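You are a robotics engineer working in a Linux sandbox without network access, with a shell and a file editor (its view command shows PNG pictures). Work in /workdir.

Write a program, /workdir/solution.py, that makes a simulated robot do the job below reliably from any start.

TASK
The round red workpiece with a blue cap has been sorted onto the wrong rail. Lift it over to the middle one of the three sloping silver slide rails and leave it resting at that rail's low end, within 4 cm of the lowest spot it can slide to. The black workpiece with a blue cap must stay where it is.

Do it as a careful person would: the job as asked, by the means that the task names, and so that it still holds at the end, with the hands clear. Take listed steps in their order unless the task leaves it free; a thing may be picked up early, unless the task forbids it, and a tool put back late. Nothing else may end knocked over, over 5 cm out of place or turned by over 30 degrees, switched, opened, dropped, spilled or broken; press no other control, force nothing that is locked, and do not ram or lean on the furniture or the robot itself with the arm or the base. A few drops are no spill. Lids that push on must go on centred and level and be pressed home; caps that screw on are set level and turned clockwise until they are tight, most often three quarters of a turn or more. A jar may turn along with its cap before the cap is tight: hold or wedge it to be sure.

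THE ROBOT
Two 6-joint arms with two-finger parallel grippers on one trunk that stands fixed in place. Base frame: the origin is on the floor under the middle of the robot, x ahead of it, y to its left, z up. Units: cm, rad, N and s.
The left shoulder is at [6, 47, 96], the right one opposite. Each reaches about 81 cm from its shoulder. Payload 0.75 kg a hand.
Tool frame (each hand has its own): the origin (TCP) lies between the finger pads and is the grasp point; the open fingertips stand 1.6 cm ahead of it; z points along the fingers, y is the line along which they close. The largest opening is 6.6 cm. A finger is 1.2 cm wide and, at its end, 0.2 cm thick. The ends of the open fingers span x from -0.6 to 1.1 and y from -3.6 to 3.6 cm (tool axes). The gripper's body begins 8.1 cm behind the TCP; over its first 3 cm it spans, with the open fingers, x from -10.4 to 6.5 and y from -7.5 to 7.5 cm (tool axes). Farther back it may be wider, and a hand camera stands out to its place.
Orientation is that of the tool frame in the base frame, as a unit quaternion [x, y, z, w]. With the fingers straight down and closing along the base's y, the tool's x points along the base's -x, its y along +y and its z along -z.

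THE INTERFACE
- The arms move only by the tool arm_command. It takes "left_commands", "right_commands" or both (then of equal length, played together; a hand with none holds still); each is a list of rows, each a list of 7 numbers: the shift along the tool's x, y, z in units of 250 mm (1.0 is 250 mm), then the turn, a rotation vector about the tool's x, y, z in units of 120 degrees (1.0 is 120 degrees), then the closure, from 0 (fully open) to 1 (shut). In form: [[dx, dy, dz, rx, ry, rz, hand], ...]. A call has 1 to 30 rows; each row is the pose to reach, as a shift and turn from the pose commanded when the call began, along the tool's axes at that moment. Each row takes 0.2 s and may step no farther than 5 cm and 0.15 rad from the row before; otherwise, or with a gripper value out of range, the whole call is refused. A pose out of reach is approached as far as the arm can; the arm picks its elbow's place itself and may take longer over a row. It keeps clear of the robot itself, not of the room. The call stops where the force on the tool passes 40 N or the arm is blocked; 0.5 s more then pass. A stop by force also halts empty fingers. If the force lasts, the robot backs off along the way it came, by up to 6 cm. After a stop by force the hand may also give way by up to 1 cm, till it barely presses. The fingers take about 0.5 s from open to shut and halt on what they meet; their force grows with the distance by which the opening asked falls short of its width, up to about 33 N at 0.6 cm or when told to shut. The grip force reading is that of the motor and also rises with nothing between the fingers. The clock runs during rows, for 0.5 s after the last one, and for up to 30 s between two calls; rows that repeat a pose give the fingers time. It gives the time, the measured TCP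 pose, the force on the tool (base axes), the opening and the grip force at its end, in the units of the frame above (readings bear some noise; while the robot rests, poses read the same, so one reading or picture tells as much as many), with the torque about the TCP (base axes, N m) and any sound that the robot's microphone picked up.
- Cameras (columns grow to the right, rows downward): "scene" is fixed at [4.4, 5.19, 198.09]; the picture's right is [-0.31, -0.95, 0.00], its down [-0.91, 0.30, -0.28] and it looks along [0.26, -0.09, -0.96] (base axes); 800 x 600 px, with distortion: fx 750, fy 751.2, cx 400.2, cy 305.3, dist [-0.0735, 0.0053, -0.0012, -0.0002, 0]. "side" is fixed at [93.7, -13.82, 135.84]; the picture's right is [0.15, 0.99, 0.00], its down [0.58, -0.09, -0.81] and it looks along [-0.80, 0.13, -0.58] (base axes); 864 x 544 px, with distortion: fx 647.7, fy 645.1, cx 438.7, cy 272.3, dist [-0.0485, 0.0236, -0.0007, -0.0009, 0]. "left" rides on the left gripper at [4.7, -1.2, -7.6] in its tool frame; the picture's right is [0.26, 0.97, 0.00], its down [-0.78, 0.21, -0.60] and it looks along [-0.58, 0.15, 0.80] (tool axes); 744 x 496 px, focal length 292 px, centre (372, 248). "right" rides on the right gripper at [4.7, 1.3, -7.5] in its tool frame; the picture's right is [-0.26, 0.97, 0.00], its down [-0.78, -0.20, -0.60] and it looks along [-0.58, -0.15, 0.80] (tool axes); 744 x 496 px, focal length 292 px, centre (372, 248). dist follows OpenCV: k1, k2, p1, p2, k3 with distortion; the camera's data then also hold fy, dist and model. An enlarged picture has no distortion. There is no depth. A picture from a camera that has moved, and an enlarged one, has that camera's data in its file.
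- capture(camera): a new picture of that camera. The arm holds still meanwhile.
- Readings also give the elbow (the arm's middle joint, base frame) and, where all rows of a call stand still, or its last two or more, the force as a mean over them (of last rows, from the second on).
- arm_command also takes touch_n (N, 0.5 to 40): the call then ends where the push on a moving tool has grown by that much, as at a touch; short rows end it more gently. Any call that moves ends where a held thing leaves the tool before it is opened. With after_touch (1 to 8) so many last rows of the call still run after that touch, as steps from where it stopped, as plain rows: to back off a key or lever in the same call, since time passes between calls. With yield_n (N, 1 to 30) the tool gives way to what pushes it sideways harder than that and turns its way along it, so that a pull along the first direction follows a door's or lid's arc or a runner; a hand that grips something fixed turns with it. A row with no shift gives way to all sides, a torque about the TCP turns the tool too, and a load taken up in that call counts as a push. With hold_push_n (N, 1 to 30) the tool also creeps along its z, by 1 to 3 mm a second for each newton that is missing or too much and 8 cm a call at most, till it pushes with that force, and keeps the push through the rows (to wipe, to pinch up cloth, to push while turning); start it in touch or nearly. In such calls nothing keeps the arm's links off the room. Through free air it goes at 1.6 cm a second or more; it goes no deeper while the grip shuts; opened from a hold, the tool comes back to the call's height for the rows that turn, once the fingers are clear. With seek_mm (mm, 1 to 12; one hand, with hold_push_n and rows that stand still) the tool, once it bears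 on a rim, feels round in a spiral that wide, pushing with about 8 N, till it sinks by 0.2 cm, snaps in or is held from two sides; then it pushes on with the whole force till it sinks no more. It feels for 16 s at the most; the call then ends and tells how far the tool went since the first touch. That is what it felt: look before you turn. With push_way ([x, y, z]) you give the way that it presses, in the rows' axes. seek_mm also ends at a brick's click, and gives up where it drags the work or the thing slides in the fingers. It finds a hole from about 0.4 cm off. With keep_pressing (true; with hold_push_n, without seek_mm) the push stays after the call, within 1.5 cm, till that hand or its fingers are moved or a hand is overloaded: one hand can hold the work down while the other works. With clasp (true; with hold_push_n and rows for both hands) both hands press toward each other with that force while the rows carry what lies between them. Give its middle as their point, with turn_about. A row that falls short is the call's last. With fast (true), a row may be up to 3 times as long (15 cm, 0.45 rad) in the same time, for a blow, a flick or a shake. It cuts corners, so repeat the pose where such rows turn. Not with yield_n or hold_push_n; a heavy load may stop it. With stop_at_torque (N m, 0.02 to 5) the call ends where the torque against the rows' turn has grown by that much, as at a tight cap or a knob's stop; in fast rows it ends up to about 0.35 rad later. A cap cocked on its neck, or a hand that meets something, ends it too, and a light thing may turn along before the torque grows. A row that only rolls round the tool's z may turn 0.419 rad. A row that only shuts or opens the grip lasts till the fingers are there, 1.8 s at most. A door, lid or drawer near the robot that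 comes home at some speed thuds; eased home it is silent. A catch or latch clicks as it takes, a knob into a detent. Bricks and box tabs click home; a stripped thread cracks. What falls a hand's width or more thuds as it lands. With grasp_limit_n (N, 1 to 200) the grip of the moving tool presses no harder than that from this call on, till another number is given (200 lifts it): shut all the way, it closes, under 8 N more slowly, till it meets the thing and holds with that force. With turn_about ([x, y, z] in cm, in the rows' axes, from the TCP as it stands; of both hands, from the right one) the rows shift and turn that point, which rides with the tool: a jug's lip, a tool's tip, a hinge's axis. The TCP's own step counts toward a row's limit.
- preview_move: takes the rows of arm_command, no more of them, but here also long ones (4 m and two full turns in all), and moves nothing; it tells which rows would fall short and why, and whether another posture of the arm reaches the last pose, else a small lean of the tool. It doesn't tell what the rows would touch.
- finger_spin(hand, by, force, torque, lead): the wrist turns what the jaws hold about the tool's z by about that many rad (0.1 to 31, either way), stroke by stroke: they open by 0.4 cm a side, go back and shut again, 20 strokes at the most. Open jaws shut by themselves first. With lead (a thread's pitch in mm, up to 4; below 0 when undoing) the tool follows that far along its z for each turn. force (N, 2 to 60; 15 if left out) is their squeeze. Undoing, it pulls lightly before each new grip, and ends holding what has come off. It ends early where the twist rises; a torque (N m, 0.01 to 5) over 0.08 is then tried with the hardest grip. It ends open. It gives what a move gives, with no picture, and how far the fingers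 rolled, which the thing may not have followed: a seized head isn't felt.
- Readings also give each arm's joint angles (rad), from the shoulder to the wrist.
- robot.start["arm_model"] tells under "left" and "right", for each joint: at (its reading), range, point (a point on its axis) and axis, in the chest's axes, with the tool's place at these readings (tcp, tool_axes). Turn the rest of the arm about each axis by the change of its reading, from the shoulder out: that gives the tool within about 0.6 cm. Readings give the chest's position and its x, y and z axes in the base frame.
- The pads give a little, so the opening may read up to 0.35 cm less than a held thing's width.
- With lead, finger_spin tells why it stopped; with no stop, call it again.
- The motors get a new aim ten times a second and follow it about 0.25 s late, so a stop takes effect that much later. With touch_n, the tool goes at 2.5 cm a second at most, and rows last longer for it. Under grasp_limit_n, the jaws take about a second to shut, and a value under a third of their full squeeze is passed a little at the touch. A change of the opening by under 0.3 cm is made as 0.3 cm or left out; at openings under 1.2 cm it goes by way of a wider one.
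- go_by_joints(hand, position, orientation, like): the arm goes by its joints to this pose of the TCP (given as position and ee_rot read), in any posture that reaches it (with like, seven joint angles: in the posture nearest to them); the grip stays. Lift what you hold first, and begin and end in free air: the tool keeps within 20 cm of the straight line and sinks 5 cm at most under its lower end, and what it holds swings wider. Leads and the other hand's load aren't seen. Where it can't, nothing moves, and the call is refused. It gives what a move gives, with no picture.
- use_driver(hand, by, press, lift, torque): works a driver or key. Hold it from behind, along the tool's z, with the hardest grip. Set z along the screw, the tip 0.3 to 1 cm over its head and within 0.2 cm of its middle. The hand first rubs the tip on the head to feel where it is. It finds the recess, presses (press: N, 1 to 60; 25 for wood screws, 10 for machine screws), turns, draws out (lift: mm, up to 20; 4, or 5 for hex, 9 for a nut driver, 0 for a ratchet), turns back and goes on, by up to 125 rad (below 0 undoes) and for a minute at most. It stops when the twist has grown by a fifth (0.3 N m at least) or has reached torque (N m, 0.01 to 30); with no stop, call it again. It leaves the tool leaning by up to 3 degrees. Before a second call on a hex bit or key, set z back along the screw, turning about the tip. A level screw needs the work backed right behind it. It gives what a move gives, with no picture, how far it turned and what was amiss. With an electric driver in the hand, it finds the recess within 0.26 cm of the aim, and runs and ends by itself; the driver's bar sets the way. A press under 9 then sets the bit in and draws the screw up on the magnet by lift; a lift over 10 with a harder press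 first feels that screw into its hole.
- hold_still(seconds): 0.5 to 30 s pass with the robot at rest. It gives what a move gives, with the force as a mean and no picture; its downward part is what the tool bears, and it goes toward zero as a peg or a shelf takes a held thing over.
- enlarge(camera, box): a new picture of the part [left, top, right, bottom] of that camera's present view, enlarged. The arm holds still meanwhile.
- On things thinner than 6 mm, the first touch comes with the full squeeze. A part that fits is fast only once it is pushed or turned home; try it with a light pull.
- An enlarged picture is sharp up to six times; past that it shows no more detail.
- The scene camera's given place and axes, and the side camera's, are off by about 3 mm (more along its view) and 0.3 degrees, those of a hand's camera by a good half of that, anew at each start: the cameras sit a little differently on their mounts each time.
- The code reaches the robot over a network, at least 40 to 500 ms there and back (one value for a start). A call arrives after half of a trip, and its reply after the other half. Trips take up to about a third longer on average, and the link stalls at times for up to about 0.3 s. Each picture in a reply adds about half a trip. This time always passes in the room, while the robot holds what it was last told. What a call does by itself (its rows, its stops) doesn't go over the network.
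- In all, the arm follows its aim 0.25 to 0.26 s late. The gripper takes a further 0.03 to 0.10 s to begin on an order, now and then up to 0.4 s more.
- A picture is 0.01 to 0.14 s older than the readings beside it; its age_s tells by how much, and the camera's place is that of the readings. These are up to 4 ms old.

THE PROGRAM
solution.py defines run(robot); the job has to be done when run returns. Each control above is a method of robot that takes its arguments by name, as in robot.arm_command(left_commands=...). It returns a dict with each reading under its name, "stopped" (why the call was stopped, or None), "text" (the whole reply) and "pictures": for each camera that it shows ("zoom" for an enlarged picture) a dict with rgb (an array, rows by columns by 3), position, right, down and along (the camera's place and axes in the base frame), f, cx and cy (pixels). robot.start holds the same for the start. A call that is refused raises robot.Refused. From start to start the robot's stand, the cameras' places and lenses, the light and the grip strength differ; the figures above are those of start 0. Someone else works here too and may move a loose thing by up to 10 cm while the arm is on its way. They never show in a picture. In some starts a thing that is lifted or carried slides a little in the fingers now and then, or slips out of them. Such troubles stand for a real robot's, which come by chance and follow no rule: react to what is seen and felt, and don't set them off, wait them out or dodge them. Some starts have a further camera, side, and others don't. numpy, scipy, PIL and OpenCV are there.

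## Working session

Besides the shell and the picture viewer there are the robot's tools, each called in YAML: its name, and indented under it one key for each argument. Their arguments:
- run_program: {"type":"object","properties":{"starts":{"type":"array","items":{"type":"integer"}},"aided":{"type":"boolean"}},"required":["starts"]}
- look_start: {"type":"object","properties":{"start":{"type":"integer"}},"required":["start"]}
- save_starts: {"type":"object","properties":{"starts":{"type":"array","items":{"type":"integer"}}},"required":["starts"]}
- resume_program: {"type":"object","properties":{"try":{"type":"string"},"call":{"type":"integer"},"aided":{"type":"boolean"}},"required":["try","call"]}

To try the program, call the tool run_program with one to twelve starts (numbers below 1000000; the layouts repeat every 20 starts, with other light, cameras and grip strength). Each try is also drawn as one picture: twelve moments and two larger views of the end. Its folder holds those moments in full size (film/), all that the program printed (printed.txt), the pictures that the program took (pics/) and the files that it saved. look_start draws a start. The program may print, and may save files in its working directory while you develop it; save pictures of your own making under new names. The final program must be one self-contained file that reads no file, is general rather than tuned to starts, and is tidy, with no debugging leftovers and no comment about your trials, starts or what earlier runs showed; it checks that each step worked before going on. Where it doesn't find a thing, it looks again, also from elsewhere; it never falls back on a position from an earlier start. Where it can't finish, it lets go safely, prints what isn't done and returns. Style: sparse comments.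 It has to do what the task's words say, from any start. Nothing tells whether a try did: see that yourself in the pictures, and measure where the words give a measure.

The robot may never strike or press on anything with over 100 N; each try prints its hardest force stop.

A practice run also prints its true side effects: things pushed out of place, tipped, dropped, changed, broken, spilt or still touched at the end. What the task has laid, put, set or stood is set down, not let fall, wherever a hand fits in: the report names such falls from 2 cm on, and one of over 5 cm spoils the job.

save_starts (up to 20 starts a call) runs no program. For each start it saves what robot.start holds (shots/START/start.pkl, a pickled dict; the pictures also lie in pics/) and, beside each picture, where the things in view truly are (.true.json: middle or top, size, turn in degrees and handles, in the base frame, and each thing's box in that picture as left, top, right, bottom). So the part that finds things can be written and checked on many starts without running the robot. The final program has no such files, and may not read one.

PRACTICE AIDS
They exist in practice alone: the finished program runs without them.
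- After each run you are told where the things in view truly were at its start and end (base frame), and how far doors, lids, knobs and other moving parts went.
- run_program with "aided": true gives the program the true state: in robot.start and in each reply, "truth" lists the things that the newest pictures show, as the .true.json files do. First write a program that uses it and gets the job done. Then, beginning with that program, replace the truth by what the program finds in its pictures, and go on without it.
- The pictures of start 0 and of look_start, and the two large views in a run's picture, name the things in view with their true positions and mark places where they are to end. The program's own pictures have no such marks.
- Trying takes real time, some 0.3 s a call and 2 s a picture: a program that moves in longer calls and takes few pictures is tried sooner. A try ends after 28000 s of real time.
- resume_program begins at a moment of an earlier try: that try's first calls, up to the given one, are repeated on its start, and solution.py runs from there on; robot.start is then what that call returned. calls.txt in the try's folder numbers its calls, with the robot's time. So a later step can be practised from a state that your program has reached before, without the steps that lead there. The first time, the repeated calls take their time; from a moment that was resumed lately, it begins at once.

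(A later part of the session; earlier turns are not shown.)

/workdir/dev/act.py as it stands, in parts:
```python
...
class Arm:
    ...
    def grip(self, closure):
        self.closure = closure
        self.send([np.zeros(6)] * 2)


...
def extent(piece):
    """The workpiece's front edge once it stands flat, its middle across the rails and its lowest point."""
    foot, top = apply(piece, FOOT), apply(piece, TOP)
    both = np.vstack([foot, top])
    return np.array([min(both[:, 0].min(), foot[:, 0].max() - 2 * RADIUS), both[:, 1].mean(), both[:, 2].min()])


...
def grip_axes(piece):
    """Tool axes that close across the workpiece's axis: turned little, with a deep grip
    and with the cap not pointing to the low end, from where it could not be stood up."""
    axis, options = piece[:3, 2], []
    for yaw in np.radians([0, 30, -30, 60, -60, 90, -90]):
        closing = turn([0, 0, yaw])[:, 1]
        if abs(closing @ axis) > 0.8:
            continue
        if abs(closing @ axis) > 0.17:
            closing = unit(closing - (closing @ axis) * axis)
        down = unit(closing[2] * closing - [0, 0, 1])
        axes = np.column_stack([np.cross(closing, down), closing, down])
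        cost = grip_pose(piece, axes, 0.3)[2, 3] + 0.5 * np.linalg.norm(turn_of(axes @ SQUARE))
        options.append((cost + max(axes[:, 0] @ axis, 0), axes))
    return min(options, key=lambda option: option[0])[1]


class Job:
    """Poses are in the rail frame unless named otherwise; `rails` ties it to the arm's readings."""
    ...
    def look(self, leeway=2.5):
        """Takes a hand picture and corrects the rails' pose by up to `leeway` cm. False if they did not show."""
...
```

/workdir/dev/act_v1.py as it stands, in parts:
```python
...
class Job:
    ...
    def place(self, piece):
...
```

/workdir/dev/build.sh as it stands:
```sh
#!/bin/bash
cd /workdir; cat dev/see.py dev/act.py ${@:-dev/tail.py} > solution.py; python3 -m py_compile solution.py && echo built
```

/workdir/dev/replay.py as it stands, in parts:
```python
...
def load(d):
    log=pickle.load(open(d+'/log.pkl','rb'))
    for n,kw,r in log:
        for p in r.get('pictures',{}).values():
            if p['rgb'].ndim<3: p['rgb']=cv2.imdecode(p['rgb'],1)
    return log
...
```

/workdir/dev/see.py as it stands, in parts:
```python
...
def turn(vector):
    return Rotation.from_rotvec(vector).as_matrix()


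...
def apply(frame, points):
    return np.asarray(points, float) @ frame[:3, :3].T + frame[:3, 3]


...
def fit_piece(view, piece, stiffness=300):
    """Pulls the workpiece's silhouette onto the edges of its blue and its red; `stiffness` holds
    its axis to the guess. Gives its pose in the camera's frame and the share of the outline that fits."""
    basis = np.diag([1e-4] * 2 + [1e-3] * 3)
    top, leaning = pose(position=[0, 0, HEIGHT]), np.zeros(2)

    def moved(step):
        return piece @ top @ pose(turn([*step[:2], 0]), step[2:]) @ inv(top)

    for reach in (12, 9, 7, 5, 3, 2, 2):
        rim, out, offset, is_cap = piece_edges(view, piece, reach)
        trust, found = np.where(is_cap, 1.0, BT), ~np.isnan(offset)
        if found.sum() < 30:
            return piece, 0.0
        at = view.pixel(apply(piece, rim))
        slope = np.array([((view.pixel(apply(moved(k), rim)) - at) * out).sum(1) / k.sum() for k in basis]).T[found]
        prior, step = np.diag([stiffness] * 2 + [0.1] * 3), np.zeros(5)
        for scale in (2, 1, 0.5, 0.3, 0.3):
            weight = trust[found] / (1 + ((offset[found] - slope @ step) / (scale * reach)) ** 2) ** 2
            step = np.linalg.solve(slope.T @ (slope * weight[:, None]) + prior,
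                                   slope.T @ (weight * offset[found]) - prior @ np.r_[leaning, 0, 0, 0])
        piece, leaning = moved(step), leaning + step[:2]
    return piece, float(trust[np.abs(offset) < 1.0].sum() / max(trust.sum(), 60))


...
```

```bash
cd /workdir; sed -i '/^BT = 0.3$/d; s/np.where(is_cap, 1.0, BT)/np.where(is_cap, 1.0, 0.1)/' dev/see.py; sed -i 's/abs(closing @ axis) > 0.17/abs(closing @ axis) > 0.22/' dev/act.py
cat > dev/mkdrop.py <<'E'
import pickle,sys,json
plan=eval(sys.argv[1])
tab={}
for s,v in plan.items():
    d=pickle.load(open('/workdir/shots/%d/start.pkl'%s,'rb')); tab[tuple(float(x) for x in d['right_position'])]=v
open('/workdir/dev/drop.py','w').write('''

_TAB = %r
_bring = Job.bring
def _drop(self, axes, place):
    if not hasattr(self, 'dropped') and place[1] == 0:
        self.dropped = True
        k = min(_TAB, key=lambda k: np.linalg.norm(np.array(k) - self.robot.start['right_position']))
        x, y, z, *r = _TAB[k]
        if r: axes = turn(np.radians(r)) @ axes
        _bring(self, axes, [x, y, z])
        self.look(); print('DROP at', extent(self.tool @ self.held))
        self.arm.grip(0.0)
        return False
    return _bring(self, axes, place)
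Job.bring = _drop
''' % tab)
E
python3 dev/mkdrop.py "{0:(2,6.0,2.85),1:(2,5.0,2.85),2:(2,3.8,2.85),4:(2,2.7,2.85),5:(2,1.6,2.85),6:(-0.7,7.6,2.5)}"; dev/build.sh dev/drop.py dev/tail.py
```

```text
built
```

run_program:
  starts: [0,1,2,4,5,6]
  aided: true

```text
start 0: the program ran to its end; ended at 192 s after 185 calls; force stops 0; side effects: none; picture: runs/011_start0/film.png
truly, at the start (base frame, cm): capped workpiece middle [37.8, -0.6, 81.3], turned -90.0 degrees; second slide rail top [47.3, -8.2, 83.6], turned -90.0 degrees; sorter air pressure knob middle [34.9, -25.3, 95.1], turned to 1440.0 degrees (shut 0.0, open 2400.0); cap middle [37.2, -0.6, 82.8], turned -90.0 degrees; workpiece middle [57.7, 11.0, 94.7], turned 25.0 degrees; workpiece middle [57.7, 11.0, 92.2], turned 2.0 degrees; workpiece middle [57.7, 11.0, 89.7], turned -21.0 degrees; sorter air valve middle [39.3, -25.3, 83.6], turned to 90.0 degrees (shut 0.0, open 90.0); workpiece middle [57.7, 11.0, 87.2], turned -44.0 degrees; cap feeder air pressure knob middle [35.0, -40.5, 93.6], turned to 1440.0 degrees (shut 0.0, open 2400.0); cap middle [40.0, 29.0, 81.3], turned -90.0 degrees; workpiece middle [57.7, 11.0, 82.2], turned -90.0 degrees; capped workpiece middle [40.0, 29.0, 79.7], turned -90.0 degrees; first belt pusher middle [65.9, -0.6, 90.4], slid to 0.0 (shut 0.0, open 6.2); second belt pusher middle [65.9, -8.2, 90.4], slid to 0.0 (shut 0.0, open 6.2); cap feeder air valve middle [39.4, -40.5, 82.1], turned to 90.0 degrees (shut 0.0, open 90.0)
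truly, at the end (base frame, cm): capped workpiece middle [37.7, -8.4, 82.1], turned -160.0 degrees; second slide rail top [47.3, -8.2, 83.6], turned -90.0 degrees; cap middle [36.2, -8.4, 81.5], turned -160.0 degrees; sorter air pressure knob middle [34.9, -25.3, 95.1], turned to 1440.0 degrees (shut 0.0, open 2400.0); sorter air valve middle [39.3, -25.3, 83.6], turned to 90.0 degrees (shut 0.0, open 90.0); cap middle [40.0, 29.0, 81.3], turned -90.0 degrees; capped workpiece middle [40.0, 29.0, 79.7], turned -90.0 degrees; workpiece middle [57.7, 11.0, 94.7], turned 25.0 degrees; workpiece middle [57.7, 11.0, 92.2], turned 2.0 degrees; workpiece middle [57.7, 11.0, 89.7], turned -21.0 degrees; workpiece middle [57.7, 11.0, 87.2], turned -44.0 degrees; cap feeder air pressure knob middle [35.0, -40.5, 93.6], turned to 1440.0 degrees (shut 0.0, open 2400.0); workpiece middle [57.7, 11.0, 82.2], turned -90.0 degrees; first belt pusher middle [65.9, -0.6, 90.4], slid to 0.0 (shut 0.0, open 6.2); second belt pusher middle [65.9, -8.2, 90.4], slid to 0.0 (shut 0.0, open 6.2); cap feeder air valve middle [39.4, -40.5, 82.1], turned to 90.0 degrees (shut 0.0, open 90.0)
truly, parts that move: sorter air pressure knob turns from 0 (shut) to 2400 (open) degrees: 1440 at the start, 1440 to 1440 on the way, 1440 at the end; sorter air valve turns from 0 (shut) to 90 (open) degrees: 90 at the start, 90 to 90 on the way, 90 at the end; cap feeder air pressure knob turns from 0 (shut) to 2400 (open) degrees: 1440 at the start, 1440 to 1440 on the way, 1440 at the end; first belt pusher slides from 0 (shut) to 62 (open) mm: 0 at the start, 0 to 0 on the way, 0 at the end; second belt pusher slides from 0 (shut) to 62 (open) mm: 0 at the start, 0 to 0 on the way, 0 at the end; cap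 feeder air valve turns from 0 (shut) to 90 (open) degrees: 90 at the start, 90 to 90 on the way, 90 at the end; third belt pusher slides from 0 (shut) to 62 (open) mm: 0 at the start, 0 to 0 on the way, 0 at the end; workpiece magazine pusher slides from 0 (shut) to 80 (open) mm: 0 at the start, 0 to 0 on the way, 0 at the end
Not done: the red workpiece does not stand at the low end of {'LOST': 1, 'grip ': 8, 'pick ': 34, 'carry ': 36}

start 1: the program ran to its end; ended at 43 s after 38 calls; force stops 0; side effects: slide unit on the floor; fitted piston on the floor; slide unit/cap on the floor; slide unit was dropped, not set down; picture: runs/011_start1/film.png
truly, at the start (base frame, cm): capped workpiece middle [47.8, -0.6, 81.3], turned -90.0 degrees; second slide rail top [57.3, -8.2, 83.6], turned -90.0 degrees; sorter air pressure knob middle [44.9, -25.3, 95.1], turned to 1440.0 degrees (shut 0.0, open 2400.0); sorter air valve middle [49.3, -25.3, 83.6], turned to 90.0 degrees (shut 0.0, open 90.0); cap feeder air pressure knob middle [45.0, -40.5, 93.6], turned to 1440.0 degrees (shut 0.0, open 2400.0); cap middle [47.2, -0.6, 82.8], turned -90.0 degrees; cap feeder air valve middle [49.4, -40.5, 82.1], turned to 90.0 degrees (shut 0.0, open 90.0); cap middle [50.0, 29.0, 81.3], turned -90.0 degrees; third belt pusher middle [75.9, -15.9, 90.4], slid to 0.0 (shut 0.0, open 6.2); capped workpiece middle [50.0, 29.0, 79.7], turned -90.0 degrees; workpiece magazine pusher middle [60.5, 11.0, 82.2], slid to 0.0 (shut 0.0, open 8.0); second belt pusher middle [75.9, -8.2, 90.4], slid to 0.0 (shut 0.0, open 6.2); workpiece middle [67.7, 11.0, 94.7], turned 25.0 degrees; cap middle [62.8, -48.5, 88.1], turned -5.0 degrees; workpiece middle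 [67.7, 11.0, 92.2], turned 2.0 degrees; cap middle [62.8, -48.5, 86.8], turned -22.0 degrees
truly, at the end (base frame, cm): capped workpiece middle [38.1, -38.4, 2.0], turned 108.0 degrees; second slide rail top [57.3, -8.2, 83.6], turned -90.0 degrees; sorter air pressure knob middle [44.9, -25.3, 95.1], turned to 1440.0 degrees (shut 0.0, open 2400.0); cap middle [50.0, 29.0, 81.3], turned -90.0 degrees; capped workpiece middle [50.0, 29.0, 79.7], turned -90.0 degrees; workpiece middle [67.7, 11.0, 94.7], turned 25.0 degrees; workpiece middle [67.7, 11.0, 92.2], turned 2.0 degrees; workpiece middle [67.7, 11.0, 89.7], turned -21.0 degrees; workpiece middle [67.7, 11.0, 87.2], turned -44.0 degrees; sorter air valve middle [49.3, -25.3, 83.6], turned to 90.0 degrees (shut 0.0, open 90.0); first belt pusher middle [75.9, -0.6, 90.4], slid to 0.0 (shut 0.0, open 6.2)
truly, parts that move: sorter air pressure knob turns from 0 (shut) to 2400 (open) degrees: 1440 at the start, 1440 to 1440 on the way, 1440 at the end; sorter air valve turns from 0 (shut) to 90 (open) degrees: 90 at the start, 90 to 90 on the way, 90 at the end; cap feeder air pressure knob turns from 0 (shut) to 2400 (open) degrees: 1440 at the start, 1440 to 1440 on the way, 1440 at the end; cap feeder air valve turns from 0 (shut) to 90 (open) degrees: 90 at the start, 90 to 90 on the way, 90 at the end; third belt pusher slides from 0 (shut) to 62 (open) mm: 0 at the start, 0 to 0 on the way, 0 at the end; workpiece magazine pusher slides from 0 (shut) to 80 (open) mm: 0 at the start, 0 to 0 on the way, 0 at the end; second belt pusher slides from 0 (shut) to 62 (open) mm: 0 at the start, 0 to 0 on the way, 0 at the end; first belt pusher slides from 0 (shut) to 62 (open) mm: 0 at the start, 0 to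 0 on the way, 0 at the end
Not done: the red workpiece was not found. {'LOST': 1, 'grip ': 1, 'pick ': 4, 'carry ': 2}

start 2: the program ran to its end; ended at 40 s after 37 calls; force stops 0; side effects: slide unit on the floor; fitted piston on the floor; slide unit/cap on the floor; slide unit/cap was pushed out of place; slide unit/cap came off; slide unit was dropped, not set down; picture: runs/011_start2/film.png
truly, at the start (base frame, cm): capped workpiece middle [42.8, -0.6, 81.3], turned -90.0 degrees; second slide rail top [52.3, -8.2, 83.6], turned -90.0 degrees; sorter air pressure knob middle [39.9, -25.3, 95.1], turned to 1440.0 degrees (shut 0.0, open 2400.0); cap middle [42.2, -0.6, 82.8], turned -90.0 degrees; cap middle [45.0, 29.0, 81.3], turned -90.0 degrees; workpiece magazine pusher middle [55.5, 11.0, 82.2], slid to 0.0 (shut 0.0, open 8.0); capped workpiece middle [45.0, 29.0, 79.7], turned -90.0 degrees; cap feeder air pressure knob middle [40.0, -40.5, 93.6], turned to 1440.0 degrees (shut 0.0, open 2400.0); sorter air valve middle [44.3, -25.3, 83.6], turned to 90.0 degrees (shut 0.0, open 90.0); workpiece middle [62.7, 11.0, 94.7], turned 25.0 degrees; workpiece middle [62.7, 11.0, 92.2], turned 2.0 degrees; workpiece middle [62.7, 11.0, 89.7], turned -21.0 degrees; workpiece middle [62.7, 11.0, 87.2], turned -44.0 degrees; cap feeder air valve middle [44.4, -40.5, 82.1], turned to 90.0 degrees (shut 0.0, open 90.0); first belt pusher middle [70.9, -0.6, 90.4], slid to 0.0 (shut 0.0, open 6.2); second belt pusher middle [70.9, -8.2, 90.4], slid to 0.0 (shut 0.0, open 6.2)
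truly, at the end (base frame, cm): capped workpiece middle [20.2, -3.7, 3.4], turned -96.0 degrees; second slide rail top [52.3, -8.2, 83.6], turned -90.0 degrees; sorter air pressure knob middle [39.9, -25.3, 95.1], turned to 1440.0 degrees (shut 0.0, open 2400.0); workpiece magazine pusher middle [55.5, 11.0, 82.2], slid to 0.0 (shut 0.0, open 8.0); cap middle [45.0, 29.0, 81.3], turned -90.0 degrees; capped workpiece middle [45.0, 29.0, 79.7], turned -90.0 degrees; workpiece middle [62.7, 11.0, 94.7], turned 25.0 degrees; workpiece middle [62.7, 11.0, 92.2], turned 2.0 degrees; sorter air valve middle [44.3, -25.3, 83.6], turned to 90.0 degrees (shut 0.0, open 90.0); workpiece middle [62.7, 11.0, 89.7], turned -21.0 degrees; workpiece middle [62.7, 11.0, 87.2], turned -44.0 degrees; first belt pusher middle [70.9, -0.6, 90.4], slid to 0.0 (shut 0.0, open 6.2)
truly, parts that move: sorter air pressure knob turns from 0 (shut) to 2400 (open) degrees: 1440 at the start, 1440 to 1440 on the way, 1440 at the end; workpiece magazine pusher slides from 0 (shut) to 80 (open) mm: 0 at the start, 0 to 0 on the way, 0 at the end; cap feeder air pressure knob turns from 0 (shut) to 2400 (open) degrees: 1440 at the start, 1440 to 1440 on the way, 1440 at the end; sorter air valve turns from 0 (shut) to 90 (open) degrees: 90 at the start, 90 to 90 on the way, 90 at the end; cap feeder air valve turns from 0 (shut) to 90 (open) degrees: 90 at the start, 90 to 90 on the way, 90 at the end; first belt pusher slides from 0 (shut) to 62 (open) mm: 0 at the start, 0 to 0 on the way, 0 at the end; second belt pusher slides from 0 (shut) to 62 (open) mm: 0 at the start, 0 to 0 on the way, 0 at the end; third belt pusher slides from 0 (shut) to 62 (open) mm: 0 at the start, 0 to 0 on the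 way, 0 at the end
Not done: the red workpiece was not found. {'LOST': 1, 'grip ': 1, 'pick ': 4, 'carry ': 2}

start 4: the program ran to its end; ended at 54 s after 52 calls; force stops 0; side effects: slide unit on the floor; fitted piston on the floor; slide unit/cap on the floor; slide unit was dropped, not set down; picture: runs/011_start4/film.png
truly, at the start (base frame, cm): capped workpiece middle [47.8, -0.6, 81.3], turned -90.0 degrees; second slide rail top [57.3, -8.2, 83.6], turned -90.0 degrees; sorter air pressure knob middle [44.9, -25.3, 95.1], turned to 1440.0 degrees (shut 0.0, open 2400.0); cap middle [47.2, -0.6, 82.8], turned -90.0 degrees; cap feeder air pressure knob middle [45.0, -40.5, 93.6], turned to 1440.0 degrees (shut 0.0, open 2400.0); sorter air valve middle [49.3, -25.3, 83.6], turned to 90.0 degrees (shut 0.0, open 90.0); cap middle [50.0, 29.0, 81.3], turned -90.0 degrees; cap feeder air valve middle [49.4, -40.5, 82.1], turned to 90.0 degrees (shut 0.0, open 90.0); capped workpiece middle [50.0, 29.0, 79.7], turned -90.0 degrees; workpiece middle [67.7, 11.0, 94.7], turned 25.0 degrees; workpiece middle [67.7, 11.0, 92.2], turned 2.0 degrees; workpiece middle [67.7, 11.0, 89.7], turned -21.0 degrees; workpiece middle [67.7, 11.0, 87.2], turned -44.0 degrees; workpiece middle [67.7, 11.0, 82.2], turned -90.0 degrees; cap magazine pusher middle [62.8, -41.3, 81.6], slid to 0.0 (shut 0.0, open 8.0); cap middle [62.8, -48.5, 88.1], turned -5.0 degrees
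truly, at the end (base frame, cm): capped workpiece middle [26.1, -0.5, 2.0], turned 153.0 degrees; second slide rail top [57.3, -8.2, 83.6], turned -90.0 degrees; sorter air pressure knob middle [44.9, -25.3, 95.1], turned to 1440.0 degrees (shut 0.0, open 2400.0); cap middle [50.0, 29.0, 81.3], turned -90.0 degrees; capped workpiece middle [50.0, 29.0, 79.7], turned -90.0 degrees; workpiece middle [67.7, 11.0, 94.7], turned 25.0 degrees; workpiece middle [67.7, 11.0, 92.2], turned 2.0 degrees; workpiece middle [67.7, 11.0, 89.7], turned -21.0 degrees; workpiece middle [67.7, 11.0, 87.2], turned -44.0 degrees; sorter air valve middle [49.3, -25.3, 83.6], turned to 90.0 degrees (shut 0.0, open 90.0); workpiece middle [67.7, 11.0, 82.2], turned -90.0 degrees; first belt pusher middle [75.9, -0.6, 90.4], slid to 0.0 (shut 0.0, open 6.2); second belt pusher middle [75.9, -8.2, 90.4], slid to 0.0 (shut 0.0, open 6.2)
truly, parts that move: sorter air pressure knob turns from 0 (shut) to 2400 (open) degrees: 1440 at the start, 1440 to 1440 on the way, 1440 at the end; cap feeder air pressure knob turns from 0 (shut) to 2400 (open) degrees: 1440 at the start, 1440 to 1440 on the way, 1440 at the end; sorter air valve turns from 0 (shut) to 90 (open) degrees: 90 at the start, 90 to 90 on the way, 90 at the end; cap feeder air valve turns from 0 (shut) to 90 (open) degrees: 90 at the start, 90 to 90 on the way, 90 at the end; cap magazine pusher slides from 0 (shut) to 80 (open) mm: 0 at the start, 0 to 0 on the way, 0 at the end; third belt pusher slides from 0 (shut) to 62 (open) mm: 0 at the start, 0 to 0 on the way, 0 at the end; second belt pusher slides from 0 (shut) to 62 (open) mm: 0 at the start, 0 to 0 on the way, 0 at the end; first belt pusher slides from 0 (shut)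 to 62 (open) mm: 0 at the start, 0 to 0 on the way, 0 at the end
Not done: the red workpiece was not found. {'LOST': 1, 'grip ': 1, 'pick ': 11, 'carry ': 2}

start 5: the program ran to its end; ended at 202 s after 211 calls; force stops 0; side effects: none; picture: runs/011_start5/film.png
truly, at the start (base frame, cm): capped workpiece middle [42.8, -0.6, 81.3], turned -90.0 degrees; second slide rail top [52.4, -8.2, 83.6], turned -90.0 degrees; cap middle [42.2, -0.6, 82.8], turned -90.0 degrees; sorter air pressure knob middle [39.9, -25.3, 95.1], turned to 1440.0 degrees (shut 0.0, open 2400.0); workpiece middle [62.7, 11.0, 94.7], turned 25.0 degrees; workpiece middle [62.7, 11.0, 92.2], turned 2.0 degrees; workpiece middle [62.7, 11.0, 89.7], turned -21.0 degrees; workpiece middle [62.7, 11.0, 87.2], turned -44.0 degrees; cap middle [45.0, 29.0, 81.3], turned -90.0 degrees; sorter air valve middle [44.3, -25.3, 83.6], turned to 90.0 degrees (shut 0.0, open 90.0); capped workpiece middle [45.0, 29.0, 79.7], turned -90.0 degrees; cap feeder air pressure knob middle [40.0, -40.5, 93.6], turned to 1440.0 degrees (shut 0.0, open 2400.0); first belt pusher middle [70.9, -0.6, 90.4], slid to 0.0 (shut 0.0, open 6.2); second belt pusher middle [70.9, -8.2, 90.4], slid to 0.0 (shut 0.0, open 6.2); cap feeder air valve middle [44.4, -40.5, 82.1], turned to 90.0 degrees (shut 0.0, open 90.0); third belt pusher middle [70.9, -15.9, 90.4], slid to 0.0 (shut 0.0, open 6.2)
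truly, at the end (base frame, cm): capped workpiece middle [42.7, -8.2, 82.1], turned -49.0 degrees; second slide rail top [52.4, -8.2, 83.6], turned -90.0 degrees; cap middle [41.2, -8.2, 81.5], turned -49.0 degrees; sorter air pressure knob middle [39.9, -25.3, 95.1], turned to 1440.0 degrees (shut 0.0, open 2400.0); sorter air valve middle [44.3, -25.3, 83.6], turned to 90.0 degrees (shut 0.0, open 90.0); cap middle [45.0, 29.0, 81.3], turned -90.0 degrees; workpiece middle [62.7, 11.0, 94.7], turned 25.0 degrees; capped workpiece middle [45.0, 29.0, 79.7], turned -90.0 degrees; workpiece middle [62.7, 11.0, 92.2], turned 2.0 degrees; workpiece middle [62.7, 11.0, 89.7], turned -21.0 degrees; workpiece middle [62.7, 11.0, 87.2], turned -44.0 degrees; cap feeder air pressure knob middle [40.0, -40.5, 93.6], turned to 1440.0 degrees (shut 0.0, open 2400.0); first belt pusher middle [70.9, -0.6, 90.4], slid to 0.0 (shut 0.0, open 6.2); second belt pusher middle [70.9, -8.2, 90.4], slid to 0.0 (shut 0.0, open 6.2); cap feeder air valve middle [44.4, -40.5, 82.1], turned to 90.0 degrees (shut 0.0, open 90.0); third belt pusher middle [70.9, -15.9, 90.4], slid to 0.0 (shut 0.0, open 6.2)
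truly, parts that move: sorter air pressure knob turns from 0 (shut) to 2400 (open) degrees: 1440 at the start, 1440 to 1440 on the way, 1440 at the end; sorter air valve turns from 0 (shut) to 90 (open) degrees: 90 at the start, 90 to 90 on the way, 90 at the end; cap feeder air pressure knob turns from 0 (shut) to 2400 (open) degrees: 1440 at the start, 1440 to 1440 on the way, 1440 at the end; first belt pusher slides from 0 (shut) to 62 (open) mm: 0 at the start, 0 to 0 on the way, 0 at the end; second belt pusher slides from 0 (shut) to 62 (open) mm: 0 at the start, 0 to 0 on the way, 0 at the end; cap feeder air valve turns from 0 (shut) to 90 (open) degrees: 90 at the start, 90 to 90 on the way, 90 at the end; third belt pusher slides from 0 (shut) to 62 (open) mm: 0 at the start, 0 to 0 on the way, 0 at the end; workpiece magazine pusher slides from 0 (shut) to 80 (open) mm: 0 at the start, 0 to 0 on the way, 0 at the end
Not done: the red workpiece does not stand at the low end of {'LOST': 1, 'grip ': 5, 'pick ': 62, 'carry ': 22}

start 6: the program ran to its end; ended at 77 s after 53 calls; force stops 0; side effects: none; picture: runs/011_start6/film.png
truly, at the start (base frame, cm): capped workpiece middle [37.8, -0.6, 81.3], turned -90.0 degrees; second slide rail top [47.3, -8.2, 83.6], turned -90.0 degrees; sorter air pressure knob middle [34.9, -25.3, 95.1], turned to 1440.0 degrees (shut 0.0, open 2400.0); cap middle [37.2, -0.6, 82.8], turned -90.0 degrees; workpiece middle [57.7, 11.0, 94.7], turned 25.0 degrees; workpiece middle [57.7, 11.0, 92.2], turned 2.0 degrees; workpiece magazine pusher middle [50.5, 11.0, 82.2], slid to 0.0 (shut 0.0, open 8.0); sorter air valve middle [39.3, -25.3, 83.6], turned to 90.0 degrees (shut 0.0, open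 90.0); cap feeder air pressure knob middle [35.0, -40.5, 93.6], turned to 1440.0 degrees (shut 0.0, open 2400.0); workpiece middle [57.7, 11.0, 89.7], turned -21.0 degrees; workpiece middle [57.7, 11.0, 87.2], turned -44.0 degrees; cap middle [40.0, 29.0, 81.3], turned -90.0 degrees; capped workpiece middle [40.0, 29.0, 79.7], turned -90.0 degrees; workpiece middle [57.7, 11.0, 82.2], turned -90.0 degrees; cap feeder air valve middle [39.4, -40.5, 82.1], turned to 90.0 degrees (shut 0.0, open 90.0); first belt pusher middle [65.9, -0.6, 90.4], slid to 0.0 (shut 0.0, open 6.2)
truly, at the end (base frame, cm): capped workpiece middle [37.8, -8.2, 81.3], turned -88.0 degrees; second slide rail top [47.3, -8.2, 83.6], turned -90.0 degrees; cap middle [37.2, -8.2, 82.8], turned -88.0 degrees; sorter air pressure knob middle [34.9, -25.3, 95.1], turned to 1440.0 degrees (shut 0.0, open 2400.0); sorter air valve middle [39.3, -25.3, 83.6], turned to 90.0 degrees (shut 0.0, open 90.0); cap middle [40.0, 29.0, 81.3], turned -90.0 degrees; capped workpiece middle [40.0, 29.0, 79.7], turned -90.0 degrees; workpiece middle [57.7, 11.0, 94.7], turned 25.0 degrees; workpiece middle [57.7, 11.0, 92.2], turned 2.0 degrees; workpiece middle [57.7, 11.0, 89.7], turned -21.0 degrees; workpiece middle [57.7, 11.0, 87.2], turned -44.0 degrees; cap feeder air pressure knob middle [35.0, -40.5, 93.6], turned to 1440.0 degrees (shut 0.0, open 2400.0); workpiece middle [57.7, 11.0, 82.2], turned -90.0 degrees; first belt pusher middle [65.9, -0.6, 90.4], slid to 0.0 (shut 0.0, open 6.2); second belt pusher middle [65.9, -8.2, 90.4], slid to 0.0 (shut 0.0, open 6.2); third belt pusher middle [65.9, -15.9, 90.4], slid to 0.0 (shut 0.0, open 6.2)
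truly, parts that move: sorter air pressure knob turns from 0 (shut) to 2400 (open) degrees: 1440 at the start, 1440 to 1440 on the way, 1440 at the end; workpiece magazine pusher slides from 0 (shut) to 80 (open) mm: 0 at the start, 0 to 0 on the way, 0 at the end; sorter air valve turns from 0 (shut) to 90 (open) degrees: 90 at the start, 90 to 90 on the way, 90 at the end; cap feeder air pressure knob turns from 0 (shut) to 2400 (open) degrees: 1440 at the start, 1440 to 1440 on the way, 1440 at the end; cap feeder air valve turns from 0 (shut) to 90 (open) degrees: 90 at the start, 90 to 90 on the way, 90 at the end; first belt pusher slides from 0 (shut) to 62 (open) mm: 0 at the start, 0 to 0 on the way, 0 at the end; third belt pusher slides from 0 (shut) to 62 (open) mm: 0 at the start, 0 to 0 on the way, 0 at the end; second belt pusher slides from 0 (shut) to 62 (open) mm: 0 at the start, 0 to 0 on the way, 0 at the end
The red workpiece rests at the low end of the middle rail. {'LOST': 1, 'grip ': 2, 'pick ': 8, 'carry ': 8}
```

```bash
cd /workdir; cat > dev/t14.py <<'E'
exec(open('/workdir/dev/replay.py').read())
for d,lo,hi in (('runs/010_start20',17,23),('runs/010_start3',19,25),('runs/009_start11',15,21),('runs/008_start3',15,22)):
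    log=load(d); print(d)
    for i in range(lo,hi):
        n,kw,r=log[i]
        tr=[(x['centre'],x['tilt']) for x in r.get('truth',[]) if x['name']=='capped workpiece' and x['centre'][1]<20]
        print(' ',i,n,len(kw.get('right_commands',[])),r.get('time'),r.get('right_position'),r.get('right_gripper_width'),r.get('right_finger_force'),tr,(r.get('stopped') or '')[:60],r.get('sound'))
E
python3 dev/t14.py; for s in 0 1 2 4 5 6; do echo $s; grep -A9 "DROP" runs/011_start$s/out.txt | grep -E "DROP|piece|#" | cut -c1-100; done
```

```text
runs/010_start20
  17 arm_command 2 24.1 [37.46, -0.54, 83.39] 3.9 33.4 [([37.8, -0.7, 81.3], 21)]  None
  18 capture 0 None None None None [([37.8, -0.7, 81.3], 21)]  None
  19 arm_command 4 26.2 [37.87, -0.12, 87.26] 4.04 0.1 [([37.7, -0.6, 81.4], 21)]  None
  20 capture 0 None None None None [([37.8, -0.6, 81.3], 21)]  None
  21 arm_command 6 27.9 [37.88, -0.06, 87.44] 0.0 25.1 [([37.8, -0.6, 81.3], 21)] stopped in row 1 (right hand): the held thing left the tool; None
  22 arm_command 3 29.2 [37.33, -0.16, 88.45] 0.0 24.8 [([37.8, -0.6, 81.3], 21)]  None
runs/010_start3
  19 arm_command 2 22.4 [36.86, -0.98, 83.26] 3.93 19.6 [([37.7, -0.7, 81.4], 21)]  None
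  20 capture 0 None None None None [([37.7, -0.7, 81.4], 21)]  None
  21 arm_command 4 24.3 [37.75, -0.87, 86.3] 3.93 19.9 [([38.6, -0.6, 84.4], 21)]  None
  22 capture 0 None None None None [([38.6, -0.6, 84.4], 21)]  None
  23 arm_command 6 27.3 [37.73, -8.82, 86.92] 0.0 15.6 [([37.8, -8.3, 81.3], 21)] stopped in row 6 (right hand): the held thing left the tool; None
  24 arm_command 3 28.6 [37.32, -8.79, 88.29] 0.0 15.6 [([37.8, -8.3, 81.3], 21)]  None
runs/009_start11
  15 arm_command 3 23.0 [41.53, 0.17, 83.53] 6.59 0.1 [([42.8, -0.6, 81.3], 21)]  None
  16 capture 0 None None None None [([42.8, -0.6, 81.3], 21)]  None
  17 arm_command 2 25.3 [41.63, 0.18, 83.4] 3.9 32.6 [([42.8, -0.6, 81.3], 21)]  None
  18 capture 0 None None None None [([42.8, -0.6, 81.3], 21)]  None
  19 arm_command 4 28.0 [41.32, -0.06, 86.76] 0.0 24.2 [([42.0, -0.7, 81.8], 6)] stopped in row 4 (right hand): the held thing left the tool; None
  20 arm_command 3 29.3 [40.77, 0.01, 88.18] 0.0 24.0 [([42.0, -0.7, 81.8], 6)]  None
runs/008_start3
  15 arm_command 4 19.7 [36.86, -0.82, 84.92] 6.6 0.1 [([37.8, -0.6, 81.3], 21)]  None
  16 capture 0 None None None None [([37.8, -0.6, 81.3], 21)]  None
  17 arm_command 5 21.8 [36.88, -1.0, 83.54] 6.6 0.1 [([37.8, -0.6, 81.3], 21)]  None
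  18 capture 0 None None None None [([37.8, -0.6, 81.3], 21)]  None
  19 arm_command 3 23.4 [37.34, -0.74, 83.2] 6.6 0.2 [([37.8, -0.6, 81.3], 21)]  None
  20 capture 0 None None None None [([37.8, -0.6, 81.3], 21)]  None
  21 arm_command 2 25.6 [37.43, -0.71, 83.25] 3.91 20.2 [([37.8, -0.5, 81.3], 21)]  None
0
DROP at [2.   5.93 2.96]
  #27 [([37.3, 0.0, 82.3], 71), ([40.0, 29.0, 79.7], 0)]
  piece [3.91 7.21 0.26] [-0.6   0.68  0.43] 0.64
  #29 [([37.3, 0.0, 82.3], 71), ([40.0, 29.0, 79.7], 0)]
1
DROP at [1.86 4.82 2.92]
  #28 [([38.1, -38.4, 2.0], 90), ([50.0, 29.0, 79.7], 0)]
  #30 [([38.1, -38.4, 2.0], 90), ([50.0, 29.0, 79.7], 0)]
2
DROP at [1.94 3.74 3.  ]
  #27 [([20.2, -3.7, 3.4], 89), ([45.0, 29.0, 79.7], 0)]
  #29 [([20.2, -3.7, 3.4], 89), ([45.0, 29.0, 79.7], 0)]
4
DROP at [1.49 2.63 2.82]
  #42 [([26.1, -0.5, 2.0], 90), ([50.0, 29.0, 79.7], 0)]
  #44 [([26.1, -0.5, 2.0], 90), ([50.0, 29.0, 79.7], 0)]
5
DROP at [1.91 1.17 2.86]
  #27 [([42.2, -8.7, 82.3], 70), ([45.0, 29.0, 79.7], 0)]
  piece [2.81 0.18 1.35] [-0.55 -0.6   0.59] 1.0
  #29 [([42.2, -8.7, 82.3], 70), ([45.0, 29.0, 79.7], 0)]
6
DROP at [-0.83  7.27  1.37]
  #27 [([36.4, -1.0, 81.8], 21), ([40.0, 29.0, 79.7], 0)]
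  piece [0.39 7.21 1.13] [0.66 0.   0.75] 0.99
  #29 [([36.4, -1.0, 81.8], 21), ([40.0, 29.0, 79.7], 0)]
```

View /workdir/runs/011_start4/film.png

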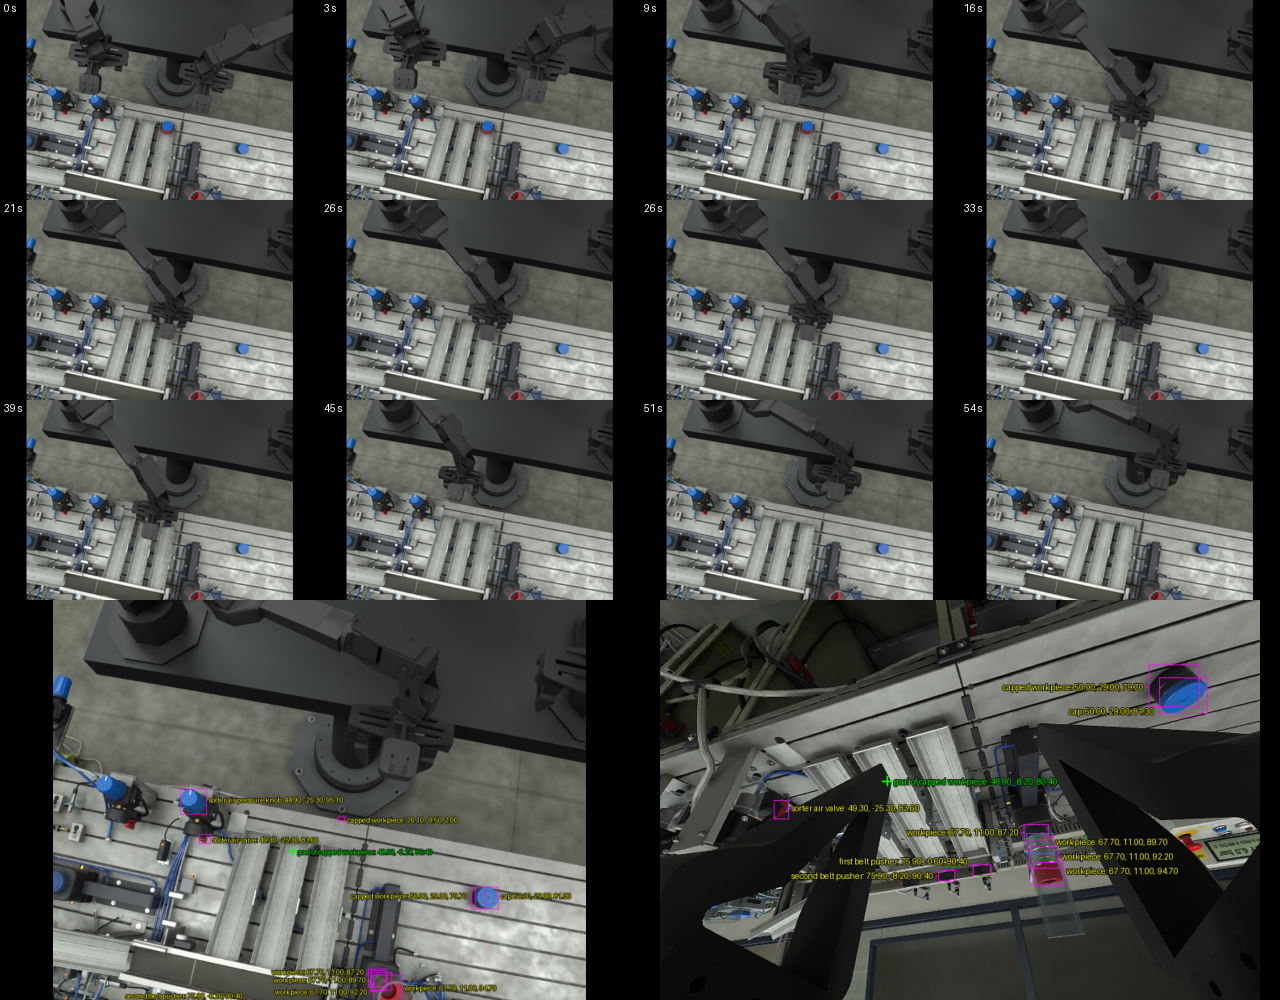

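```bash
cd /workdir; grep -E "^pick|mv |grip" runs/011_start4/out.txt | sed -n '4,30p' | cut -c1-150; echo; grep -E "^pick|^grip|carry|piece|REJ" runs/011_start5/out.txt | sed -n '14,75p' | cut -c1-100; python3 -c "import mujoco" ; python3 -c "import pybullet"
```

```text
    mv [ 313.21  254.81 -194.56] [ 257.  360. -339.] [1 1 0] [ 0.   -2.31  0.91] [-9.6, -13.7, -4.3]
    mv [ 93.54  17.04 417.29] [ 91. 127. 236.] [1 0 1] [-0.19 -2.92 -2.23] [2.1, 2.9, 6.7]
    mv [ -97.79  167.7  -286.8 ] [ -89.  220. -393.] [1 0 1] [ 0.69 -2.44  1.64] [-17.4, -22.8, -2.2]
pick 7.0 [-0.02 -0.14  6.86]
    mv [-14.59  80.47 -15.93] [-20.  96. -49.] [0 0 0] [ 0.07 -2.61  1.25] [-16.3, -22.2, 0.3]
pick 2.64 [-0.1   0.17  2.63]
    mv [-5.67 23.58 18.72] [-7. 23. 16.] [1 0 1] [-0.09 -2.24 -0.43] [-4.3, -6.1, 3.0]
pick 0.73 [-0.01 -0.05  0.81]
    mv [-4.29 10.83  5.59] [-5. 17. 12.] [1 0 1] [ 0.81 -1.57 -1.73] [4.5, 8.4, 3.7]
pick 0.0 [ 0.19 -0.09 -0.52]
    mv [  6.12 -45.71  22.36] [  7. -43.  19.] [1 1 0] [-0.32  4.95 -0.46] [18.2, 23.8, -4.7]
pick 1.5 [-0.03 -0.01  1.51]
    mv [ -4.44  36.61 -30.46] [ -5.  40. -19.] [1 1 1] [ 0.73 -2.65  1.33] [-17.4, -21.3, 1.8]
pick 0.23 [ 0.37 -0.22 -0.3 ]
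    mv [  4.49 -41.43  20.95] [  3. -33.   0.] [1 1 1] [-0.53  4.76 -0.24] [17.1, 21.6, -4.6]
pick 1.5 [-0.25 -0.07  1.56]
    mv [ -1.79  28.44 -11.14] [ 2. 33. -4.] [0 1 1] [-0.03 -2.56  0.8 ] [-12.8, -17.5, 2.2]
pick 0.25 [ 0.46  0.04 -0.1 ]
    mv [  1.03 -41.44  26.73] [  0. -33.   9.] [0 1 1] [ 0.21  3.85 -1.15] [18.5, 25.8, -2.5]
pick 1.5 [-0.14 -0.01  1.47]
    mv [ -3.72  29.39 -15.88] [-3. 20. -2.] [1 1 1] [ 0.02 -2.77  1.19] [-15.8, -21.3, 1.8]
pick 0.21 [ 0.15 -0.1   0.32]
    mv [-3.33  7.54 -5.64] [ -5.  14. -20.] [1 0 0] [ 0.5  -2.56  0.73] [-13.5, -16.6, 2.1]
pick 0.0 [-0.15  0.03 -0.01]
grip 3.89 32.5
    mv [-13.64 -30.2  -54.87] [-13. -10. -93.] [0 1 1] [0.37 5.38 3.02] [-2.2, -1.8, -9.8]
    mv [ -43.55 -249.48  491.08] [ -47. -191.  365.] [0 0 1] [ 0.53  4.15 -1.  ] [14.6, 18.8, -3.6]

  piece [3.08 0.19 1.46] [-0.55 -0.61  0.57] 1.0
pick 7.0 [ 1.08 -0.24  7.44]
  piece [2.75 0.21 1.48] [-0.54 -0.62  0.57] 1.0
pick 2.9 [ 0.67 -0.57  7.77]
  piece [2.75 0.22 1.48] [-0.54 -0.62  0.57] 1.0
pick 3.05 [ 0.54 -0.48  7.65]
  piece [2.75 0.21 1.48] [-0.54 -0.62  0.57] 0.99
pick 2.99 [ 0.4  -0.48  7.45]
  piece [2.73 0.25 1.55] [-0.54 -0.62  0.56] 1.0
pick 2.9 [ 0.37 -0.35  7.31]
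  piece [2.74 0.24 1.52] [-0.54 -0.62  0.56] 1.0
pick 2.84 [ 0.29 -0.39  7.17]
  piece [2.74 0.25 1.56] [-0.54 -0.62  0.56] 0.98
pick 2.78 [ 0.18 -0.26  6.9 ]
  piece [2.74 0.22 1.49] [-0.54 -0.62  0.57] 1.0
pick 2.66 [ 0.05 -0.33  6.7 ]
  piece [2.73 0.24 1.57] [-0.54 -0.63  0.56] 1.0
pick 2.56 [-0.01 -0.27  6.62]
  piece [2.73 0.26 1.61] [-0.54 -0.63  0.55] 1.0
pick 2.53 [-0.13 -0.17  6.42]
  piece [2.74 0.24 1.51] [-0.54 -0.62  0.57] 1.0
pick 2.44 [-0.02 -0.23  6.31]
  piece [2.74 0.23 1.49] [-0.54 -0.62  0.56] 1.0
pick 2.39 [-0.19 -0.23  6.12]
  piece [2.73 0.25 1.54] [-0.54 -0.62  0.56] 1.0
pick 2.3 [-0.23 -0.12  5.99]
  piece [2.74 0.24 1.52] [-0.54 -0.62  0.57] 1.0
pick 2.25 [-0.14 -0.12  5.94]
  piece [2.8  0.21 1.32] [-0.54 -0.6   0.59] 1.0
  piece [2.77 0.18 1.38] [-0.55 -0.61  0.57] 1.0
pick 7.0 [0.7  0.64 9.31]
  piece [2.77 0.2  1.41] [-0.55 -0.61  0.57] 0.99
pick 3.74 [0.76 0.71 9.28]
  piece [2.78 0.18 1.38] [-0.55 -0.61  0.57] 0.99
pick 3.73 [0.81 0.83 9.22]
  piece [2.75 0.24 1.46] [-0.55 -0.62  0.57] 1.0
pick 3.7 [0.83 0.9  9.01]
  piece [2.75 0.23 1.5 ] [-0.55 -0.62  0.57] 1.0
pick 3.6 [0.91 0.98 8.92]
  piece [2.77 0.21 1.47] [-0.55 -0.62  0.57] 1.0
pick 3.57 [0.95 1.06 8.81]
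  piece [2.78 0.2  1.44] [-0.55 -0.62  0.56] 0.99
pick 3.51 [0.96 1.11 8.74]
  piece [2.78 0.19 1.44] [-0.55 -0.62  0.57] 0.99
pick 3.48 [0.91 1.16 8.64]
  piece [2.77 0.21 1.49] [-0.55 -0.62  0.56] 1.0
pick 3.44 [0.94 1.27 8.49]
  piece [2.77 0.21 1.5 ] [-0.55 -0.62  0.56] 0.99
pick 3.37 [0.94 1.21 8.35]
  piece [2.78 0.22 1.52] [-0.55 -0.62  0.56] 0.97
pick 3.31 [0.95 1.27 8.22]
  piece [2.79 0.23 1.53] [-0.55 -0.62  0.56] 0.97
pick 3.25 [1.01 1.37 8.1 ]
  piece [2.77 0.24 1.58] [-0.54 -0.62  0.56] 1.0
pick 3.2 [0.99 1.39 8.  ]
  piece [2.78 0.2  1.49] [-0.54 -0.62  0.57] 0.99
pick 3.15 [1.   1.5  7.97]
  piece [2.81 0.22 1.35] [-0.55 -0.6   0.58] 0.94
  piece [2.75 0.23 1.46] [-0.55 -0.62  0.57] 1.0
pick 7.0 [ 0.78 -0.19  8.51]
  piece [2.75 0.22 1.44] [-0.55 -0.62  0.57] 1.0
pick 3.38 [ 0.73 -0.2   8.24]Traceback (most recent call last):
  File "<string>", line 1, in <module>
    import pybullet
ModuleNotFoundError: No module named 'pybullet'
```

```bash
cd /workdir; python3 -c "import mujoco; print(mujoco.__version__)"; cat > dev/sim.py <<'E'
"""My own rough model of rails, workpiece and slack fingers, to compare ways of carrying."""
import mujoco, numpy as np, sys, itertools, multiprocessing as mp
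from scipy.spatial.transform import Rotation as R
S=np.radians(21)
def model(mu,cog):
    g=''
    for m in (-7.63,0,7.63):
        g+='<geom type="box" size=".12 .0278 .004" pos=".12 %f -.004"/>'%(m/100)
        for s in (-1,1): g+='<geom type="box" size=".12 .0009 .00675" pos=".12 %f .00675"/>'%((m+s*2.69)/100)
        g+='<geom type="box" size=".001 .0278 .0065" pos=".001 %f .0065"/>'%(m/100)
    fing=''
    for s in (-1,1):
        v=' '.join('%f %f %f'%(x/100,s*y/100,z/100) for x,y,z in [(-.52,0,0),(.52,0,0),(-.52,.2,0),(.52,.2,0),(-1.4,0,5),(1.4,0,5),(-1.4,1.5,5),(1.4,1.5,5)])
        fing+='<mesh name="f%d" vertex="%s"/>'%(s,v)
    xml=f'''<mujoco><option timestep="0.001" gravity="{-9.81*np.sin(S)} 0 {-9.81*np.cos(S)}" cone="elliptic" integrator="implicitfast"/>
    <default><geom solref="0.006 1" friction="{mu} 0.005 0.0001"/></default><asset>{fing}</asset><worldbody>{g}
    <body name="p"><freejoint/><inertial pos="0 0 {cog/100}" mass="0.03" diaginertia="6e-6 6e-6 6.5e-6"/><geom type="cylinder" size=".0197 .0175" pos="0 0 .0175" friction="0.01 0.005 0.0001"/></body>
    <body name="h"><joint type="slide" axis="1 0 0" armature="1000"/><joint type="slide" axis="0 1 0" armature="1000"/><joint type="slide" axis="0 0 1" armature="1000"/><joint axis="0 0 1" armature="1000"/>
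    <geom type="mesh" mesh="f1" pos="0 .0204 0" friction="1 0.005 0.0001"/><geom type="mesh" mesh="f-1" pos="0 -.0204 0" friction="1 0.005 0.0001"/></body>
    </worldbody></mujoco>'''
    return mujoco.MjModel.from_xml_string(xml)
def path(v,y0=7.63,y1=0,dt=0.001):
    t=np.arange(0,(y0-y1)/v+1.8,dt); y=np.maximum(y0-v*t,y1)
    for _ in range(2):
        k=np.exp(-np.arange(600)*dt/0.06); k/=k.sum(); y=np.convolve(np.r_[np.full(599,y0),y],k,'valid')
    return y
def drop(m,yaw,c,v,front,ydrop,off=0,still=False,tip=1.65):
    d=mujoco.MjData(m); y=np.full(1500,ydrop) if still else path(v); i0=0 if still else int(np.argmax(y<=ydrop)); y=y[i0:i0+1300]; vy=np.gradient(y)/0.001
    x=front+1.97; z=1.35+c; q=R.from_rotvec([0,0,yaw])
    d.qpos[:3]=np.array([x,y[0],z])/100; d.qvel[1]=vy[0]/100; o=q.apply([off,0,0])
    for k in range(len(y)):
        d.qpos[7:11]=[(x+o[0])/100,(y[k]+o[1])/100,(z+tip)/100,yaw]; d.qvel[6:10]=[0,vy[k]/100,0,0]
        mujoco.mj_step(m,d)
        if d.qpos[2]<-0.015: return 'O'
    p=d.qpos[:3]*100; a=R.from_quat(d.qpos[[4,5,6,3]]).as_matrix()[:,2]; t=np.degrees(np.arccos(min(a[2],1)))
    if (p+1.75*a)[0]<-0.5: return 'O'
    if t<8: return '.' if p[2]<0.5 else 'w'
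    return 'l' if t<35 else 'X'
YS=np.arange(7.4,0.1,-0.3)
def row(a):
    yaw,c,v,front,still=a; out=[]
    for mu,cog in ((0.12,1.7),(0.2,1.9),(0.3,1.7)):
        m=model(mu,cog); rng=np.random.default_rng(1)
        out.append(''.join(drop(m,np.radians(yaw),c+rng.normal()*0.12,v,front,y,rng.normal()*0.15,still) for y in YS))
    s=''.join(out); return 'yaw %3d c %.1f v %2d front %.1f still %d  %s  off %2d%% lying %2d%%'%(yaw,c,v,front,still,' '.join(out),100*s.count('O')/len(s),100*s.count('X')/len(s))
if __name__=='__main__':
    with mp.Pool(2) as P:
        for r in P.imap(row,list(itertools.product(*eval(sys.argv[1])))): print(r,flush=True)
E
time python3 dev/sim.py "([0,60,90],[1.5,0.6],[10],[2],[1,0])"
```

```text
3.10.0
yaw   0 c 1.5 v 10 front 2.0 still 1  ..XXXXXOOOOOOOOOOOOXXXX.. ..OXXXXOOOOOOOOOOXXXXOX.. ..OXXXXOOOOOOOOOOXXXXXX..  off 46% lying 37%
yaw   0 c 1.5 v 10 front 2.0 still 0  .OXOOOOOOOOOOOXXX.XXX.... .OXOOOOOOOOOOXXXXXXXX.... .OXOOOOOOOOOXXXXXXXXX....  off 44% lying 34%
yaw   0 c 0.6 v 10 front 2.0 still 1  ..XwXXlOOOOOOOOOOOwlwwl.. ..XwlXwlOOOOOOOOOlwwwwl.. ..XwwwwlOOOOOOOOOlwwwwl..  off 38% lying  8%
yaw   0 c 0.6 v 10 front 2.0 still 0  .OOOOOOOOOOOOOXXXX..XX... .OOOOOOOOOOOOXXXXXl.ll... .OOOOOOOOOOOXXXXXlllll...  off 48% lying 21%
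yaw  60 c 1.5 v 10 front 2.0 still 1  .XlllOlOlllllllXlXll..ll. lXlOOOlOlllwlllXOXl.X.... .XlllOlOlllllllXlXll..ll.  off 12% lying 13%
yaw  60 c 1.5 v 10 front 2.0 still 0  .............l......l...l .................X.X..... .............l...XXXXX..X  off  0% lying 10%
yaw  60 c 0.6 v 10 front 2.0 still 1  Xl..wOOlllOOXX.XXXllllll. XllXwwOlllwwwXXwXlllllwll XllXwwwlllwwwwXlXllllllll  off  6% lying 20%
yaw  60 c 0.6 v 10 front 2.0 still 0  XXXXXXXXllll..l..lllX...l X.XXXXXX.llXlllllXXXX.l.X XXlXXXlX.l.Xllll.XXXXX..X  off  0% lying 46%
yaw  90 c 1.5 v 10 front 2.0 still 1  wwwwwwwwwwwwwwwwwwwwwwwww wwwwwwwwwwwwwwwwwwwwwwwww wwwwwwwwwwwwwwwwwwwwwwwww  off  0% lying  0%
yaw  90 c 1.5 v 10 front 2.0 still 0  wwwlllwwwwllwwwwllwwwwwww lwwwwllwwwwlllwwwwllllwww wwwlllwwwwllwwwwllwwwwwww  off  0% lying  0%
yaw  90 c 0.6 v 10 front 2.0 still 1  wwwlXXX.wlwwwwww..XXXllww wwwlllXXwXwwwwwwXXXlllwww wwwlllXXwXwwwwwwXXXlllwww  off  0% lying 24%
yaw  90 c 0.6 v 10 front 2.0 still 0  OXOXOOOXOOOlOl.wXllllwwww OXOXXOOXOOwllXXwXlllllwww XXlXXOOXOOlllXXwXllllwwww  off 25% lying 25%
real	0m13.034s
user	0m25.475s
sys	0m0.094s
```

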